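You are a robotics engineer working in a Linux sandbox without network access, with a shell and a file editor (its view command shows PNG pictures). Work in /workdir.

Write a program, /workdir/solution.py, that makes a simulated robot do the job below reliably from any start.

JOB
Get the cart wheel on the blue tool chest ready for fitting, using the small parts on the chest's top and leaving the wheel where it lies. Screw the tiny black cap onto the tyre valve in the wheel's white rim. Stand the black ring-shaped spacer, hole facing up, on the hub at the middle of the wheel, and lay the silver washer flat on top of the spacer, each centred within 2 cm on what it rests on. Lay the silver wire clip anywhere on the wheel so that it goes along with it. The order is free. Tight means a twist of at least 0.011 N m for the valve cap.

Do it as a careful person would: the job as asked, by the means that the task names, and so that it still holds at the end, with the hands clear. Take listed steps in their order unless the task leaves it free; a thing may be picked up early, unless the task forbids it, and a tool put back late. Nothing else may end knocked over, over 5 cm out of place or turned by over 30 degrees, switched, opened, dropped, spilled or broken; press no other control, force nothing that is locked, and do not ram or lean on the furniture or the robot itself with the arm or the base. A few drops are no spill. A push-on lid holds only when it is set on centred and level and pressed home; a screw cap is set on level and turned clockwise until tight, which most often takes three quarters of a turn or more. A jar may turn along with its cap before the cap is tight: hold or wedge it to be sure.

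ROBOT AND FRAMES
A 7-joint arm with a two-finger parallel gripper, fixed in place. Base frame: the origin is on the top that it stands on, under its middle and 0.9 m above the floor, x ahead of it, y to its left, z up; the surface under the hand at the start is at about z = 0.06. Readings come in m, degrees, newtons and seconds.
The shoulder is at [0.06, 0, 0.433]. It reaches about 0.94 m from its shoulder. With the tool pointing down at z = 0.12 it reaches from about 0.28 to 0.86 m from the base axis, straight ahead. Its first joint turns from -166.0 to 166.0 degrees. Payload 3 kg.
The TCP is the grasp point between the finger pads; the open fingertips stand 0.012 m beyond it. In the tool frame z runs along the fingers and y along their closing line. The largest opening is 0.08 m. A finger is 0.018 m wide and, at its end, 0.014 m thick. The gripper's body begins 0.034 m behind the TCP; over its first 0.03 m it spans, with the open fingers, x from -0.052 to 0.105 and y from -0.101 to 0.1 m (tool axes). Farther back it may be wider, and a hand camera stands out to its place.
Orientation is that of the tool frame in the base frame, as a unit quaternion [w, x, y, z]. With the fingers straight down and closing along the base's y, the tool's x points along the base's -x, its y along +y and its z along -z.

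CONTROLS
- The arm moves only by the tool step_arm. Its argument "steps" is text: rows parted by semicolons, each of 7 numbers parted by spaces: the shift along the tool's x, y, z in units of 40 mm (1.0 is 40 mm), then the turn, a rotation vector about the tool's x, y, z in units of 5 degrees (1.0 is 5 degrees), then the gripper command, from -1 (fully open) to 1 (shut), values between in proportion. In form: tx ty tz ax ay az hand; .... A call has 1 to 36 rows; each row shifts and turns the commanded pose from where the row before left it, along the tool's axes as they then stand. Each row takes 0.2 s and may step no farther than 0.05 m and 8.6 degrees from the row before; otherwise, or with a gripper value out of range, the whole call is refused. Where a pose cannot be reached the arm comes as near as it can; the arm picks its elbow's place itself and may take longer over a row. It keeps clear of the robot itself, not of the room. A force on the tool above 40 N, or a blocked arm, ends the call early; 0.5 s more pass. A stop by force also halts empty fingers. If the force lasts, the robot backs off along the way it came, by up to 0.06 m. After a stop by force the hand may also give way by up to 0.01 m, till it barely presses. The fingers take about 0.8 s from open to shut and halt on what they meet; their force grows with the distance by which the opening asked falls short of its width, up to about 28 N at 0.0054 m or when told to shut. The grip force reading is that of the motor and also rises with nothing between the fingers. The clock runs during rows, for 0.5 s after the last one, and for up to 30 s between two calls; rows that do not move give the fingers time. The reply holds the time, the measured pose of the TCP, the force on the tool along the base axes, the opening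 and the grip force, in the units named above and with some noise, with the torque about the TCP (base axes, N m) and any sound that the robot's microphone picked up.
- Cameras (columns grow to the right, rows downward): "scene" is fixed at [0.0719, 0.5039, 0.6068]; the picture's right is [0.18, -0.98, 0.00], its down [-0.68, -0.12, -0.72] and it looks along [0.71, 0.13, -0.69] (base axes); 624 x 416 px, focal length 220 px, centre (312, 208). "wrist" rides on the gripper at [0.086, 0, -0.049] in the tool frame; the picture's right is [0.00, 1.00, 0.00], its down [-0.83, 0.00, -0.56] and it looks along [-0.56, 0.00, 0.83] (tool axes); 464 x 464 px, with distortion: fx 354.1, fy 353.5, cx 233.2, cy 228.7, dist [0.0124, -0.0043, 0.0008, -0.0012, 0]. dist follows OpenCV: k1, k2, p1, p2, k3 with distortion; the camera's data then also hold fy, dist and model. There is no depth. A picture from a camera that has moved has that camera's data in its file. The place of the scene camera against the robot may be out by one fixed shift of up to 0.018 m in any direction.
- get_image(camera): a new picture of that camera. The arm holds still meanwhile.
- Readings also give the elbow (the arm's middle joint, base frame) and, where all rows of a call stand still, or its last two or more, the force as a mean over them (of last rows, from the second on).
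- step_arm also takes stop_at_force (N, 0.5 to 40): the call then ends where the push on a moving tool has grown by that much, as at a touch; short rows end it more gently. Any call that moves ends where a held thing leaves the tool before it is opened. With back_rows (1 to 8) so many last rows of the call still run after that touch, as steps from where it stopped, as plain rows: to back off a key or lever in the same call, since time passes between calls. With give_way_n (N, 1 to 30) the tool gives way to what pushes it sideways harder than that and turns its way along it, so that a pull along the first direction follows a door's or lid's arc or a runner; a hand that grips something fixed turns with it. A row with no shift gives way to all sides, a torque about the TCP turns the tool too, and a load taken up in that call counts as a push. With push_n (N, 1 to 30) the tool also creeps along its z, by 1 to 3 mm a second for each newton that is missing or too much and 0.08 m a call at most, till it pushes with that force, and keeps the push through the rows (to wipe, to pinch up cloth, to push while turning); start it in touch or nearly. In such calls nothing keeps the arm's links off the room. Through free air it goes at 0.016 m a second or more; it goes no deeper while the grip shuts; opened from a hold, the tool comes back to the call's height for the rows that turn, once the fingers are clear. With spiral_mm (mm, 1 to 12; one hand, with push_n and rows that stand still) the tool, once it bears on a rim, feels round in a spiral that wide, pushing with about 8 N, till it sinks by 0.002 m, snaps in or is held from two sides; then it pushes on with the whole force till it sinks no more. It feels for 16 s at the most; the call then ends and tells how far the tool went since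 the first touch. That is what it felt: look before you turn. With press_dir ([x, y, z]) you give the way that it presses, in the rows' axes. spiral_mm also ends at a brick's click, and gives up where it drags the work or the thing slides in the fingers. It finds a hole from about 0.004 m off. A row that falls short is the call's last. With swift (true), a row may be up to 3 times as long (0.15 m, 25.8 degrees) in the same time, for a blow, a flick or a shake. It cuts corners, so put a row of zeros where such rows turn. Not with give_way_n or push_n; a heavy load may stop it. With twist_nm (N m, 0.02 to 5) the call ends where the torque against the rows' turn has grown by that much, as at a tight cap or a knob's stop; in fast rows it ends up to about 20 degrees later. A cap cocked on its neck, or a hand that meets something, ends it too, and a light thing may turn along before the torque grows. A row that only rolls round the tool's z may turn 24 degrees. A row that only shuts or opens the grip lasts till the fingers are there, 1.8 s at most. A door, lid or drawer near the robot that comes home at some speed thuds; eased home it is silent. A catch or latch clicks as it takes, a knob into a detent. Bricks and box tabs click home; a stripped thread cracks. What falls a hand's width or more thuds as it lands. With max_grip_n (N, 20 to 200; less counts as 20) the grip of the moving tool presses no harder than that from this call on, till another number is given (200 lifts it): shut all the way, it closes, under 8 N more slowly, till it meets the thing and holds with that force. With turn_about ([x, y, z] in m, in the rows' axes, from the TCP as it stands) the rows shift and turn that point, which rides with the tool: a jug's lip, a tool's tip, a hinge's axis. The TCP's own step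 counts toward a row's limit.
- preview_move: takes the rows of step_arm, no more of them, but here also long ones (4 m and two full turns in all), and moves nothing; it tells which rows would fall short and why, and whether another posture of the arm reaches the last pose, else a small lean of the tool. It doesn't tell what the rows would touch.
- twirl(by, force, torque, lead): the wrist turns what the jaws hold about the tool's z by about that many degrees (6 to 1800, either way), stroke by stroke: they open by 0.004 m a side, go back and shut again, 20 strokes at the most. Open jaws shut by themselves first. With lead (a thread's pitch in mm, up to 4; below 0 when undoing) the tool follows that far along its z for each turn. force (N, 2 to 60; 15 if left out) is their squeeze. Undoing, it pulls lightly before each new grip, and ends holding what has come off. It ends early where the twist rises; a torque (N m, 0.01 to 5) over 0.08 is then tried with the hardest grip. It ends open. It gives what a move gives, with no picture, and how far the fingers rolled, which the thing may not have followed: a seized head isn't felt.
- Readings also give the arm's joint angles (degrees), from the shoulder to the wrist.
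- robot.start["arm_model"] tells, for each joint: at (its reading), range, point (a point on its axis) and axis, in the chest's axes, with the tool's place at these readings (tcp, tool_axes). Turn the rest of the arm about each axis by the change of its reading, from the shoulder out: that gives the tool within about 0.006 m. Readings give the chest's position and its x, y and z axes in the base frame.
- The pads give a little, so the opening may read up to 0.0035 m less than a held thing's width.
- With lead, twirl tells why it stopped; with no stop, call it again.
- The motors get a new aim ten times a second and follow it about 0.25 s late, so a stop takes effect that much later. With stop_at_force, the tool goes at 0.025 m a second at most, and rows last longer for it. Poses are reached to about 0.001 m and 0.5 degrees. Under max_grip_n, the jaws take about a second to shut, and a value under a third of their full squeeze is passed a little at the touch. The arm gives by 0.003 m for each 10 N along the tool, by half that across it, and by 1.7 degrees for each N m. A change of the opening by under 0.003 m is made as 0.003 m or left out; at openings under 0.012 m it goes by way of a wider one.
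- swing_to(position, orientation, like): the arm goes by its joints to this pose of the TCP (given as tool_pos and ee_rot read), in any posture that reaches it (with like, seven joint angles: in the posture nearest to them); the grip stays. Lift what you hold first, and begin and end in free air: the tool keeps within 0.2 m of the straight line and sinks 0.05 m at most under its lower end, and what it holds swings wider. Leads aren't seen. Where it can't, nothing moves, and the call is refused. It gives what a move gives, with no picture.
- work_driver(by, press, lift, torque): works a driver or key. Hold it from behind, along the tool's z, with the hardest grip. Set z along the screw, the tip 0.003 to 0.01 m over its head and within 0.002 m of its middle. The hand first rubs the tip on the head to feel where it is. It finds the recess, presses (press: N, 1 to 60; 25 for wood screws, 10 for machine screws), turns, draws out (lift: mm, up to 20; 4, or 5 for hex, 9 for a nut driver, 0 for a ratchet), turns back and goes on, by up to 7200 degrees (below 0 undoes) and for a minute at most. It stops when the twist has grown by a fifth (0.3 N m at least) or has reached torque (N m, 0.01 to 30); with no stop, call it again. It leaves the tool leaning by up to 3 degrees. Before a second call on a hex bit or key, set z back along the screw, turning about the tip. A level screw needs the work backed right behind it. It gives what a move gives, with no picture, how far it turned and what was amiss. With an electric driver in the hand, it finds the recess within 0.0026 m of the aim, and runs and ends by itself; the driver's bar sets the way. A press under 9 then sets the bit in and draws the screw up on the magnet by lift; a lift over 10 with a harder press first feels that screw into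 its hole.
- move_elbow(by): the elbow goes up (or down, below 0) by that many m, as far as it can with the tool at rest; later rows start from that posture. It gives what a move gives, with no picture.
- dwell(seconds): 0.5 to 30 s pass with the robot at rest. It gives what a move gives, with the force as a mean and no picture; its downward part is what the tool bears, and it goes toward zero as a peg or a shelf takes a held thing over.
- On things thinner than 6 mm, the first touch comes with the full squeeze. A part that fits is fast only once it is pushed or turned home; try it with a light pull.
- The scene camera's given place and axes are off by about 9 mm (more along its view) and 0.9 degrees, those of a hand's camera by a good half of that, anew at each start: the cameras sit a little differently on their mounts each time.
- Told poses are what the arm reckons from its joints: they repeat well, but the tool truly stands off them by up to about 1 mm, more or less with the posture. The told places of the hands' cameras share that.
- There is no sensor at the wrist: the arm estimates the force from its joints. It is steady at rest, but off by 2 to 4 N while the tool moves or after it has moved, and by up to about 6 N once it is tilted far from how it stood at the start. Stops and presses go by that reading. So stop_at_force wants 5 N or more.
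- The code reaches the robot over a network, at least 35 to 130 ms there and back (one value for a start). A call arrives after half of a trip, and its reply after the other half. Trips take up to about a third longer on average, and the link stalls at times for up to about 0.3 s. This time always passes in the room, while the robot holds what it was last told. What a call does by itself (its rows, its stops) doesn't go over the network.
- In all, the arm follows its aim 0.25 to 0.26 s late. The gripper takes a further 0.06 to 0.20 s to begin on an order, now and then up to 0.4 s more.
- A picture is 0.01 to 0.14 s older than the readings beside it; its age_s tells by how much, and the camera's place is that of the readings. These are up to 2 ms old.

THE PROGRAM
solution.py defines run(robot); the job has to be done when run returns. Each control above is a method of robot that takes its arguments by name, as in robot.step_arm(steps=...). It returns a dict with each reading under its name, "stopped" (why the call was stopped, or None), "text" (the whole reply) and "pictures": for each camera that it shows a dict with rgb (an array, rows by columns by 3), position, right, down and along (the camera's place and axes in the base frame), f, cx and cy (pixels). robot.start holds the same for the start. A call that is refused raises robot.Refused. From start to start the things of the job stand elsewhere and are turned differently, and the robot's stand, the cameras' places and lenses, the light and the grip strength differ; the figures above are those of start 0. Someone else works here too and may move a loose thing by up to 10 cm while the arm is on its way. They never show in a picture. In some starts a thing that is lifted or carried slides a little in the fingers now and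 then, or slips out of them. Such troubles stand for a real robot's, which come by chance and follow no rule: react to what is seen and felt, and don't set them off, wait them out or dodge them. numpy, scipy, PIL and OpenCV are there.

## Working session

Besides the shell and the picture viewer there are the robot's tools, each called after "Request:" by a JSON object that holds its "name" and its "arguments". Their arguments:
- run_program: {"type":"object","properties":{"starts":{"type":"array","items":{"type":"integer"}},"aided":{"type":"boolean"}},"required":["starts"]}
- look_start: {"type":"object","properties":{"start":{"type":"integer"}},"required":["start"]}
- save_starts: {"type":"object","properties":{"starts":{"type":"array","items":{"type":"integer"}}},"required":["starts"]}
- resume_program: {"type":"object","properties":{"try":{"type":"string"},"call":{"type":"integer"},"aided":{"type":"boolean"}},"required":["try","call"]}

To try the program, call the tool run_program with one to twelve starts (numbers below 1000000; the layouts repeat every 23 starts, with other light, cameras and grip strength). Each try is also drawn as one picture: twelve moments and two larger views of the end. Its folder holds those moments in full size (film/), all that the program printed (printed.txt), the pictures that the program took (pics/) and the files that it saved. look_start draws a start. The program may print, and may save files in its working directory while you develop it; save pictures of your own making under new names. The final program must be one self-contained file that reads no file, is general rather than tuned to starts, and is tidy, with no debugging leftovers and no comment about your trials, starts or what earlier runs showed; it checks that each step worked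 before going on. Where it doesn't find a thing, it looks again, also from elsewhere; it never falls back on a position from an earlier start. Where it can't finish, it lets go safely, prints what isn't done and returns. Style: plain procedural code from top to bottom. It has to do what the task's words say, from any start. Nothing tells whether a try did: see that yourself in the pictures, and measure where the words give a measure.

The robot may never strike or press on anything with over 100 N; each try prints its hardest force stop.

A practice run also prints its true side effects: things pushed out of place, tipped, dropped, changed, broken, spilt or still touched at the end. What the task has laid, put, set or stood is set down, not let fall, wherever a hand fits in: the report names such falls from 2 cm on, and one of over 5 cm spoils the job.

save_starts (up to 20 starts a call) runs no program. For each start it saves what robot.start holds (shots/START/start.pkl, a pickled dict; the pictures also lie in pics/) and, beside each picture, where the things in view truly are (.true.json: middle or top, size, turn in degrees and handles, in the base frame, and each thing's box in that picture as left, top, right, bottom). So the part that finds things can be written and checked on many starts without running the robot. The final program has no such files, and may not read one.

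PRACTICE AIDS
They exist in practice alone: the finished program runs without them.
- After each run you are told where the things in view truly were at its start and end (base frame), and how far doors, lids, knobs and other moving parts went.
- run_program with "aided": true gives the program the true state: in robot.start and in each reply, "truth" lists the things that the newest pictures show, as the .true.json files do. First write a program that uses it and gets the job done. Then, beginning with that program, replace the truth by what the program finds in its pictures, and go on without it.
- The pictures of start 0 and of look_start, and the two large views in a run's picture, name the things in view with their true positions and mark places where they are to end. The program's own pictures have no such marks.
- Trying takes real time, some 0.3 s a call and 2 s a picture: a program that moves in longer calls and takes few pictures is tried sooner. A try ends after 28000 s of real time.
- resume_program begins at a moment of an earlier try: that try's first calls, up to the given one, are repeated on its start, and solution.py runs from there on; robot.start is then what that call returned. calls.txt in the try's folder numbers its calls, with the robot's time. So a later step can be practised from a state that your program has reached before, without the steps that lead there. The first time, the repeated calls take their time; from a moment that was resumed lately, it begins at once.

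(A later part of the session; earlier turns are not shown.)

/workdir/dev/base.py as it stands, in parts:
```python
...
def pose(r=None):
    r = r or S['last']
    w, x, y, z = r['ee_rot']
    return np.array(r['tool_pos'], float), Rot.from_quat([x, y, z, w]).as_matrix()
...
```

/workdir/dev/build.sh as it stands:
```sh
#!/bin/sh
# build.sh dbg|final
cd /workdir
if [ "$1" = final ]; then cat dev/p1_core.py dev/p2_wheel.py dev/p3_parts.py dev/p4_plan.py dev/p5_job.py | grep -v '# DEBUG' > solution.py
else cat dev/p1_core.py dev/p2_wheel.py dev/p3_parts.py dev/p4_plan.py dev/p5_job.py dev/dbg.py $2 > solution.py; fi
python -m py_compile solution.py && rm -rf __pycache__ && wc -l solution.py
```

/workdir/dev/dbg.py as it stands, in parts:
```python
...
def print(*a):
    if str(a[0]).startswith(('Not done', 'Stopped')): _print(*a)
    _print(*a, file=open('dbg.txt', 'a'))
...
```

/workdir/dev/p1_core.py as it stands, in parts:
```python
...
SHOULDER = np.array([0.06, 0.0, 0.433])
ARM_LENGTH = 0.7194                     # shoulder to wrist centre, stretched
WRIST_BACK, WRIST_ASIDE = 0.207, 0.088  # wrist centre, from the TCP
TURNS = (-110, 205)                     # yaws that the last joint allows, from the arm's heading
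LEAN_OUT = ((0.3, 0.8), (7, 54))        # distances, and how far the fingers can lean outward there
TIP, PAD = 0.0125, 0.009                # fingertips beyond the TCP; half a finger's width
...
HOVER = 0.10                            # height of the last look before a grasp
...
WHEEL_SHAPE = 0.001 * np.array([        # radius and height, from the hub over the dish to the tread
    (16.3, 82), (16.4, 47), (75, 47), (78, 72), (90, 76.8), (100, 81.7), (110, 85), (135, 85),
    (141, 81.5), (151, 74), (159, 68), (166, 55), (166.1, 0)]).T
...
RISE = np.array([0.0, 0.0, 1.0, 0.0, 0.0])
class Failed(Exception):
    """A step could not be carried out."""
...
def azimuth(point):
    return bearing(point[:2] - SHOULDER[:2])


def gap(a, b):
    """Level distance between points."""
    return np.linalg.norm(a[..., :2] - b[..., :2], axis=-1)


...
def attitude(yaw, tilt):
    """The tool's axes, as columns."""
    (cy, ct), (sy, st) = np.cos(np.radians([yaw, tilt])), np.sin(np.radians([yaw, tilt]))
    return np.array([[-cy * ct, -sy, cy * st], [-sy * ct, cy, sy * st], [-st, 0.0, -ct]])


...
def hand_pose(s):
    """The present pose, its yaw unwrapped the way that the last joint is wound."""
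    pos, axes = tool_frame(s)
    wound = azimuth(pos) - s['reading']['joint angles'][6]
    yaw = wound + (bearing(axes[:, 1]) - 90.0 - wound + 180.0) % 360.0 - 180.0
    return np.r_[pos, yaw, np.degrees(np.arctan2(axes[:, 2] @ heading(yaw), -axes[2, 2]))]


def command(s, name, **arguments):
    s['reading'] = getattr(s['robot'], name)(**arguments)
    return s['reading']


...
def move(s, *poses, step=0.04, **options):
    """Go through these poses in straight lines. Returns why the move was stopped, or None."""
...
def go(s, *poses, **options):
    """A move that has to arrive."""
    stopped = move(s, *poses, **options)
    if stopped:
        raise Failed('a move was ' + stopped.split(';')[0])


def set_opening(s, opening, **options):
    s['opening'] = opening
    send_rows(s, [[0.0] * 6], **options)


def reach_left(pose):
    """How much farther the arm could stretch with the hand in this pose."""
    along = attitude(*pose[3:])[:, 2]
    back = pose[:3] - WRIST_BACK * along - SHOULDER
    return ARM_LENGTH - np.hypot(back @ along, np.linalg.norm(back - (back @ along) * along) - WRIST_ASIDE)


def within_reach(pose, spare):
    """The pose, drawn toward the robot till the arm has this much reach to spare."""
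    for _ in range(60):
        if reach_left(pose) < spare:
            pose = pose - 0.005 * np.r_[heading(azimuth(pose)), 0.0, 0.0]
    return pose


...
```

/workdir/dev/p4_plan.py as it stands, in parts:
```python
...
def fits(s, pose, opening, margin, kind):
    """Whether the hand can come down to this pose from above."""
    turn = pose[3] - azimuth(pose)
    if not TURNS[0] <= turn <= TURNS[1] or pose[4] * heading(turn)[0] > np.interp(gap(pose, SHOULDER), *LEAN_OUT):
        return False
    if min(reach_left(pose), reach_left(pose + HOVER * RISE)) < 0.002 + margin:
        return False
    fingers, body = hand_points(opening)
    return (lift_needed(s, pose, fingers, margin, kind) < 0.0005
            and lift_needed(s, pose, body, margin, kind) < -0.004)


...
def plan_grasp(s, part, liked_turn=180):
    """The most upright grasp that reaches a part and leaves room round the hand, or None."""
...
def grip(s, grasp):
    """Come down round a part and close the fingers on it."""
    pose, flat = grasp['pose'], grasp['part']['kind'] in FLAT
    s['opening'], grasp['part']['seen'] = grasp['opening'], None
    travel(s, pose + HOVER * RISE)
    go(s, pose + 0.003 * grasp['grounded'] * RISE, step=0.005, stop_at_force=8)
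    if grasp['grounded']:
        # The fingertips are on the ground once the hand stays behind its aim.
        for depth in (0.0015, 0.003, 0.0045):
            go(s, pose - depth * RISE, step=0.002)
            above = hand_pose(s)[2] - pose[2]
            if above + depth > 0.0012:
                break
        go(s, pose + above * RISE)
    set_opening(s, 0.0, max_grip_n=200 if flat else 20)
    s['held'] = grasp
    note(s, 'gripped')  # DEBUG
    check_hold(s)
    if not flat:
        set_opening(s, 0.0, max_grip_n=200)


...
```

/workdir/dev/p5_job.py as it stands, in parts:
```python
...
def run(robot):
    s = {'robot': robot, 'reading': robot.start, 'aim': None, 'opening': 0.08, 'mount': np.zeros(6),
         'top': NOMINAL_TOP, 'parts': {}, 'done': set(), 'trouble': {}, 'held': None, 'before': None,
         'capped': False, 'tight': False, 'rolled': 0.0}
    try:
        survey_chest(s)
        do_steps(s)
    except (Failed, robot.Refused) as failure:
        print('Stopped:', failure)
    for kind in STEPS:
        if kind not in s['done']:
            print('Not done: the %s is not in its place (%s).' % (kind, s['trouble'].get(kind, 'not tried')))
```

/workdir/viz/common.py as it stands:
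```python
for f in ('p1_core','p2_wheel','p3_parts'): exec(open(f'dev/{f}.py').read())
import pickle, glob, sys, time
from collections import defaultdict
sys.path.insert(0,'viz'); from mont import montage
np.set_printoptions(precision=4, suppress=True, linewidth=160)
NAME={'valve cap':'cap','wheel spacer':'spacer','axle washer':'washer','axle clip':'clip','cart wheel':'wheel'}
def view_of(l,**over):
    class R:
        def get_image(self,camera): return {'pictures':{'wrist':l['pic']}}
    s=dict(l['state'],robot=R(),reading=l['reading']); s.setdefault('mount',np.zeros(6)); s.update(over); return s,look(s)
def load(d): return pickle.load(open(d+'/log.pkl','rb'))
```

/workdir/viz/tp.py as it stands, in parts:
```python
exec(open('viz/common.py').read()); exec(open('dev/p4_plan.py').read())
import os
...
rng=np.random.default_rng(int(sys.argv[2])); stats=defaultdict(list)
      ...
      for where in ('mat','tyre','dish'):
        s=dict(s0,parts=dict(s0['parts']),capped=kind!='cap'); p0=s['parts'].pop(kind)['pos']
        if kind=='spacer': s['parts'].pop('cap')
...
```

```bash
cd /workdir && grep -B6 -A3 'FAILED washer' runs/023_start30/dbg.txt | cut -c1-200; grep -h 'gripped' runs/023_start*/dbg.txt | awk '{print $7,$10,$11,$12,$13,$14}' | tr '\n' ';'; echo; grep -h 'inhand' runs/023_start*/dbg.txt | cut -d' ' -f5-; awk -F' ' '$0 ~ / 30[0-9]\.| 31[0-2]\./' runs/023_start30/calls.txt | cut -c1-200 | tail -12
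```

```text
LOOK 26 review t=287
LOOK 27 review t=291
wheel check 384 384
review {'cap', 'spacer'} True spacer 0.69 [0.0005 0.     0.    ] washer 0.42 [0.001 0.002 0.022]
LOOK 28 take t=302
 311.0 gripped | pos [0.6733 0.5772 0.0774] ang [223. -24.] w 0.0000 F [ 2.  -0.7  0.4] stop None
 311.0 FAILED washer it is not in the fingers | pos [0.6733 0.5772 0.0774] ang [223. -24.] w 0.0000 F [ 2.  -0.7  0.4] stop None
SEEN 29 review t=320 spacer[514 289  94]/0/-46 washer[672 576   1]/0/26 clip[707 405   1]/90/135 cap[549 326  72]/0/154
LOOK 30 review t=324
LOOK 31 review t=328
0.0749] -0.] w 0.0090 F [-0.3;0.0749] 0.] w 0.0239 F [-0.5;0.0774] -24.] w 0.0000 F [;0.0753] -24.] w 0.0265 F [;0.0733] 4.] w 0.0115 F [0.4;0.0738] 8.] w 0.0113 F [;0.0742] -0.] w 0.0093 F [-0.8;0.0755] 0.] w 0.0238 F [-0.9;0.0729] -6.] w 0.0270 F [;0.1198] -2.] w 0.0270 F [-0.3;0.0723] 0.] w 0.0287 F [-0.7;0.0735] -10.] w 0.0119 F [;0.0743] -0.] w 0.0093 F [-0.5;0.0743] -2.] w 0.0222 F [2.5;-0.0895 [173. -2.] w 0.0268 F;-0.2145 [181. -0.] w 0.0116 F;0.0751] 0.] w 0.0091 F [;0.0845] -24.] w 0.0224 F [;0.0726] -0.] w 0.0116 F [;0.0748] -0.] w 0.0094 F [;0.0759] -4.] w 0.0238 F [-0.2;0.0725] -0.] w 0.0000 F [-0.2;0.0737] -8.] w 0.0268 F [-0.1;0.0726] 0.] w 0.0117 F [-0.3;0.0747] 0.] w 0.0094 F [;0.0749] -0.] w 0.0222 F [-0.1;0.0729] 0.] w 0.0269 F [;0.0728] 0.] w 0.0113 F [;
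inhand [-1.6  0.1 10.1] want [0.  0.  8.5] tilt 0
inhand [ 0.1 -0.3  3.9] want [0.  0.  3.5] tilt 0
inhand [-5.7 -0.4 12.7] want [-7.6  0.  12. ] tilt 1
inhand [ 4.8 -1.7 11.9] want [ 2.2  0.  12.1] tilt 90
inhand [-0.8 -0.3  8.2] want [0.  0.  8.5] tilt 0
inhand [-0.1  0.1  4.1] want [0.  0.  3.5] tilt 1
inhand [ 0.7  0.9 11.4] want [-0.   0.  11.5] tilt 180
inhand [ 0.8 -1.7 13.5] want [-3.7  0.  12.1] tilt 92
inhand [-0.1  0.2  8.7] want [0.  0.  8.5] tilt 0
inhand [ 0.8 -0.3  2.8] want [-0.1  0.   3.8] tilt 0
inhand [ 2.3 -0.5 11.3] want [-0.4  0.  11.8] tilt 0
inhand [ 3.5 -1.4 10.7] want [-0.   0.  11.2] tilt 90
inhand [-0.3 -0.6  9. ] want [0.  0.  8.5] tilt 0
inhand [-3.2 -0.  11.8] want [-3.9  0.  13.6] tilt 0
inhand [ 2.9 -2.2 11. ] want [-0.   0.  11.2] tilt 90
inhand [-1.9 -0.3  8.7] want [0.  0.  8.5] tilt 0
inhand [-2.2 -0.9  5.4] want [-0.2  0.   4.1] tilt 0
inhand [-4.3  0.2 12.6] want [-3.5  0.  12.3] tilt 0
inhand [ 2.8 -1.3 11.6] want [-0.   0.  11.2] tilt 90
inhand [-1.5 -0.1  9.2] want [0.  0.  8.5] tilt 0
inhand [0.5 0.4 3.4] want [0.  0.  3.5] tilt 0
inhand [ 1.3 -0.2 10.8] want [-0.   0.  11.5] tilt 0
inhand [ 3.1 -1.6 11.4] want [-0.   0.  11.2] tilt 90
88 301.7 s step_arm
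89 301.9 s get_image
90 302.9 s step_arm
91 307.6 s step_arm
92 308.8 s step_arm
93 309.7 s step_arm
94 311.0 s step_arm
95 312.2 s step_arm
```

```bash
cd /workdir && python - <<'E'
p=open('dev/p1_core.py').read()
old=p[p.index("def reach_left"):p.index("def within_reach")]
p=p.replace(old,'''def wrist_centre(pose):
    along = attitude(*pose[3:])[:, 2]
    back = pose[:3] - WRIST_BACK * along - SHOULDER
    aside = back - (back @ along) * along
    return SHOULDER + back - WRIST_ASIDE * aside / np.linalg.norm(aside)


def reach_left(pose):
    """How much farther the arm could stretch with the hand in this pose."""
    return ARM_LENGTH - np.linalg.norm(wrist_centre(pose) - SHOULDER)


''')
p=p.replace("WRIST_BACK, WRIST_ASIDE = 0.207, 0.088  # wrist centre, from the TCP\n","WRIST_BACK, WRIST_ASIDE = 0.207, 0.088  # wrist centre, from the TCP\nWRIST_R = 0.066\n")
open('dev/p1_core.py','w').write(p)
p=open('dev/p4_plan.py').read()
p=p.replace("""    if min(reach_left(pose), reach_left(pose + HOVER * RISE)) < 0.002 + margin:
        return False
""","""    if min(reach_left(pose), reach_left(pose + HOVER * RISE)) < 0.002 + margin / 2:
        return False
    wrist = wrist_centre(pose) - s['wheel']
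    if np.hypot(np.hypot(*wrist[:2]) - WHEEL_SHAPE[0], wrist[2] - WHEEL_SHAPE[1]).min() < WRIST_R + 2 * margin:
        return False
    if any(np.all(np.abs(pose - blocked) < [0.004, 0.004, 0.004, 8, 3]) for blocked in s['blocked']):
        return False
""")
old=p[p.index("    go(s, pose + 0.003 * grasp['grounded']"):p.index("    set_opening(s, 0.0, max_grip_n=200 if flat")]
p=p.replace(old,'''    goal = pose + 0.003 * grasp['grounded'] * RISE
    if all(move(s, goal, step=0.005, stop_at_force=8) and hand_pose(s)[2] > goal[2] + 0.002 for _ in range(2)):
        s['blocked'].append(pose)
        raise Failed('the hand met something on its way down')
    if grasp['grounded']:
        # The fingertips are on the ground once the hand stands still and stays behind its aim.
        for depth in (0.0, 0.0015, 0.003, 0.0045):
            before = hand_pose(s)[2] - pose[2]
            go(s, pose - depth * RISE, step=0.002)
            above = hand_pose(s)[2] - pose[2]
            print('feel', depth, round(above, 4), s['reading']['ft_force'][2])  # DEBUG
            if above + depth > 0.0012 and before - above < 0.0007:
                break
        go(s, pose + above * RISE)
''')
open('dev/p4_plan.py','w').write(p)
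p=open('dev/p5_job.py').read()
p=p.replace("'trouble': {}, 'held': None, 'before': None,\n         ","'trouble': {}, 'blocked': [], 'held': None,\n         'before': None, ")
open('dev/p5_job.py','w').write(p)
p=open('viz/tp.py').read().replace("capped=kind!='cap')","capped=kind!='cap',blocked=[])"); open('viz/tp.py','w').write(p)
E
cat > dev/x5.py <<'E'


# fault injection: the fingers open part way along the first carry of each part to the wheel
INJECT = dict(cap=1.0, spacer=1.0, washer=0.7, clip=0.5)
DROP = []
_carry, _send_rows = carry, send_rows
def carry(s, pose):
    global rng
    if 'rng' not in globals(): rng = np.random.default_rng(int(abs(s['mount'][0]) * 1e7))
    if sys._getframe(1).f_code.co_name == 'bring_to_wheel' and rng.random() < INJECT.pop(s['held']['part']['kind'], 0):
        DROP.append(rng.uniform(0.1, 1.0))
    _carry(s, pose)
def send_rows(s, rows, **options):
    if not DROP: return _send_rows(s, rows, **options)
    k = int(DROP.pop() * len(rows)) - 1
    print('INJECT at row', k, 'of', len(rows))
    s['opening'] = s['held']['width'] + 0.01
    steps = '; '.join(' '.join('%.5f' % v for v in [*row, 1.0 if i < k else 1.0 - s['opening'] / 0.04]) for i, row in enumerate(rows))
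    return command(s, 'step_arm', steps=steps, **options)
E
cat > viz/ta.py <<'E'
exec(open('viz/common.py').read()); exec(open('dev/p4_plan.py').read())
import json
S=pickle.load(open('viz/states.pkl','rb'))
for d in glob.glob('runs/02[3-9]_*'):
    k=int(d.split('start')[1])%23
    if k not in S:
        L=[l['state'] for l in load(d) if 'chest' in l['state'] and len(l['state'].get('parts',{}))==4]
        if L: S[k]=L[0]
pickle.dump(S,open('viz/states.pkl','wb'))
for k,s in sorted(S.items()):
    s=dict(s,parts=dict(s['parts']),blocked=[],capped=False); out=[]
    for kind in ('cap','spacer','washer','clip'):
        g=plan_grasp(s,s['parts'][kind]); p=s['parts'].pop(kind)
        out.append('%s d%.3f '%(kind,gap(p['pos'],SHOULDER))+(g and 't%d y%d o%.0f'%(g['pose'][4],g['pose'][3]-azimuth(g['pose']),500*(g['opening']-g['width'])) or 'NONE'))
    print(k,' | '.join(out))
E
python viz/ta.py; sh dev/build.sh dbg dev/x5.py
```

```text
0 cap d0.773 t0 y180 o6 | spacer d0.773 t0 y180 o6 | washer d0.797 t-4 y180 o6 | clip d0.809 t-8 y192 o6
1 cap d0.652 t0 y180 o6 | spacer d0.783 t0 y180 o6 | washer d0.787 t-2 y180 o6 | clip d0.707 t0 y197 o6
2 cap d0.730 t0 y180 o6 | spacer d0.848 t-22 y180 o6 | washer d0.854 t-28 y180 o5 | clip d0.750 t0 y188 o6
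3 cap d0.731 t0 y180 o6 | spacer d0.792 t-2 y180 o6 | washer d0.753 t0 y119 o6 | clip d0.751 t0 y189 o6
4 cap d0.713 t0 y180 o6 | spacer d0.751 t0 y180 o6 | washer d0.754 t0 y180 o6 | clip d0.675 t0 y177 o6
5 cap d0.773 t0 y180 o6 | spacer d0.730 t0 y180 o6 | washer d0.816 t-12 y180 o6 | clip d0.809 t-8 y192 o6
7 cap d0.723 t0 y100 o6 | spacer d0.729 t0 y180 o6 | washer d0.841 t-22 y180 o6 | clip d0.761 t4 y193 o6
8 cap d0.722 t0 y180 o6 | spacer d0.754 t0 y180 o6 | washer d0.750 t0 y140 o6 | clip d0.759 t0 y193 o6
10 cap d0.652 t0 y200 o6 | spacer d0.780 t0 y180 o6 | washer d0.752 t0 y180 o6 | clip d0.707 t0 y197 o6
11 cap d0.723 t0 y180 o6 | spacer d0.789 t-2 y180 o6 | washer d0.794 t-4 y180 o6 | clip d0.761 t0 y193 o6
12 cap d0.731 t0 y180 o6 | spacer d0.831 t-16 y180 o6 | washer d0.812 t-10 y180 o6 | clip d0.751 t0 y189 o6
14 cap d0.721 t0 y180 o6 | spacer d0.767 t0 y180 o6 | washer d0.708 t0 y180 o6 | clip d0.770 t0 y195 o6
20 cap d0.668 t0 y180 o6 | spacer d0.750 t0 y180 o6 | washer d0.670 t0 y190 o6 | clip d0.737 t0 y200 o6
22 cap d0.722 t0 y180 o6 | spacer d0.853 t-26 y180 o6 | washer d0.805 t-8 y180 o6 | clip d0.760 t0 y193 o6
1372 solution.py
```

```bash
cd /workdir && ls dev runs | head -80 && wc -l dev/p*.py solution.py && cat dev/x5.py
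```

```text
dev:
base.py
build.sh
c1.py
cam.py
dbg.py
e1.py
e2.py
e3.py
e4.py
e5.py
e6.py
e7.py
e8.py
p1_core.py
p2_wheel.py
p3_new.py
p3_parts.py
p4_plan.py
p5_job.py
x1.py
x2.py
x3.py
x4.py
x5.py

runs:
002_start1
004_start13
005_start13
006_start13
007_start13
008_start13
009_start13
010_start2
011_start13
012_start13
013_start1
013_start25
014_start23
014_start26
014_start27
014_start28
014_start30
014_start31
014_start33
014_start34
014_start35
014_start37
014_start43
014_start45
015_start23
016_start25
016_start27
016_start28
016_start30
016_start33
016_start34
017_start31
017_start33
018_start27
018_start28
018_start30
018_start34
019_start25
019_start28
019_start31
019_start33
019_start35
019_start37
020_start25
020_start28
020_start31
020_start33
020_start35
020_start37
020_start43
020_start45
021_start33
022_start28
   353 dev/p1_core.py
   172 dev/p2_wheel.py
    81 dev/p3_new.py
   273 dev/p3_parts.py
   236 dev/p4_plan.py
   270 dev/p5_job.py
  1372 solution.py
  2757 total


# fault injection: the fingers open part way along the first carry of each part to the wheel
INJECT = dict(cap=1.0, spacer=1.0, washer=0.7, clip=0.5)
DROP = []
_carry, _send_rows = carry, send_rows
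def carry(s, pose):
    global rng
    if 'rng' not in globals(): rng = np.random.default_rng(int(abs(s['mount'][0]) * 1e7))
    if sys._getframe(1).f_code.co_name == 'bring_to_wheel' and rng.random() < INJECT.pop(s['held']['part']['kind'], 0):
        DROP.append(rng.uniform(0.1, 1.0))
    _carry(s, pose)
def send_rows(s, rows, **options):
    if not DROP: return _send_rows(s, rows, **options)
    k = int(DROP.pop() * len(rows)) - 1
    print('INJECT at row', k, 'of', len(rows))
    s['opening'] = s['held']['width'] + 0.01
    steps = '; '.join(' '.join('%.5f' % v for v in [*row, 1.0 if i < k else 1.0 - s['opening'] / 0.04]) for i, row in enumerate(rows))
    return command(s, 'step_arm', steps=steps, **options)
```

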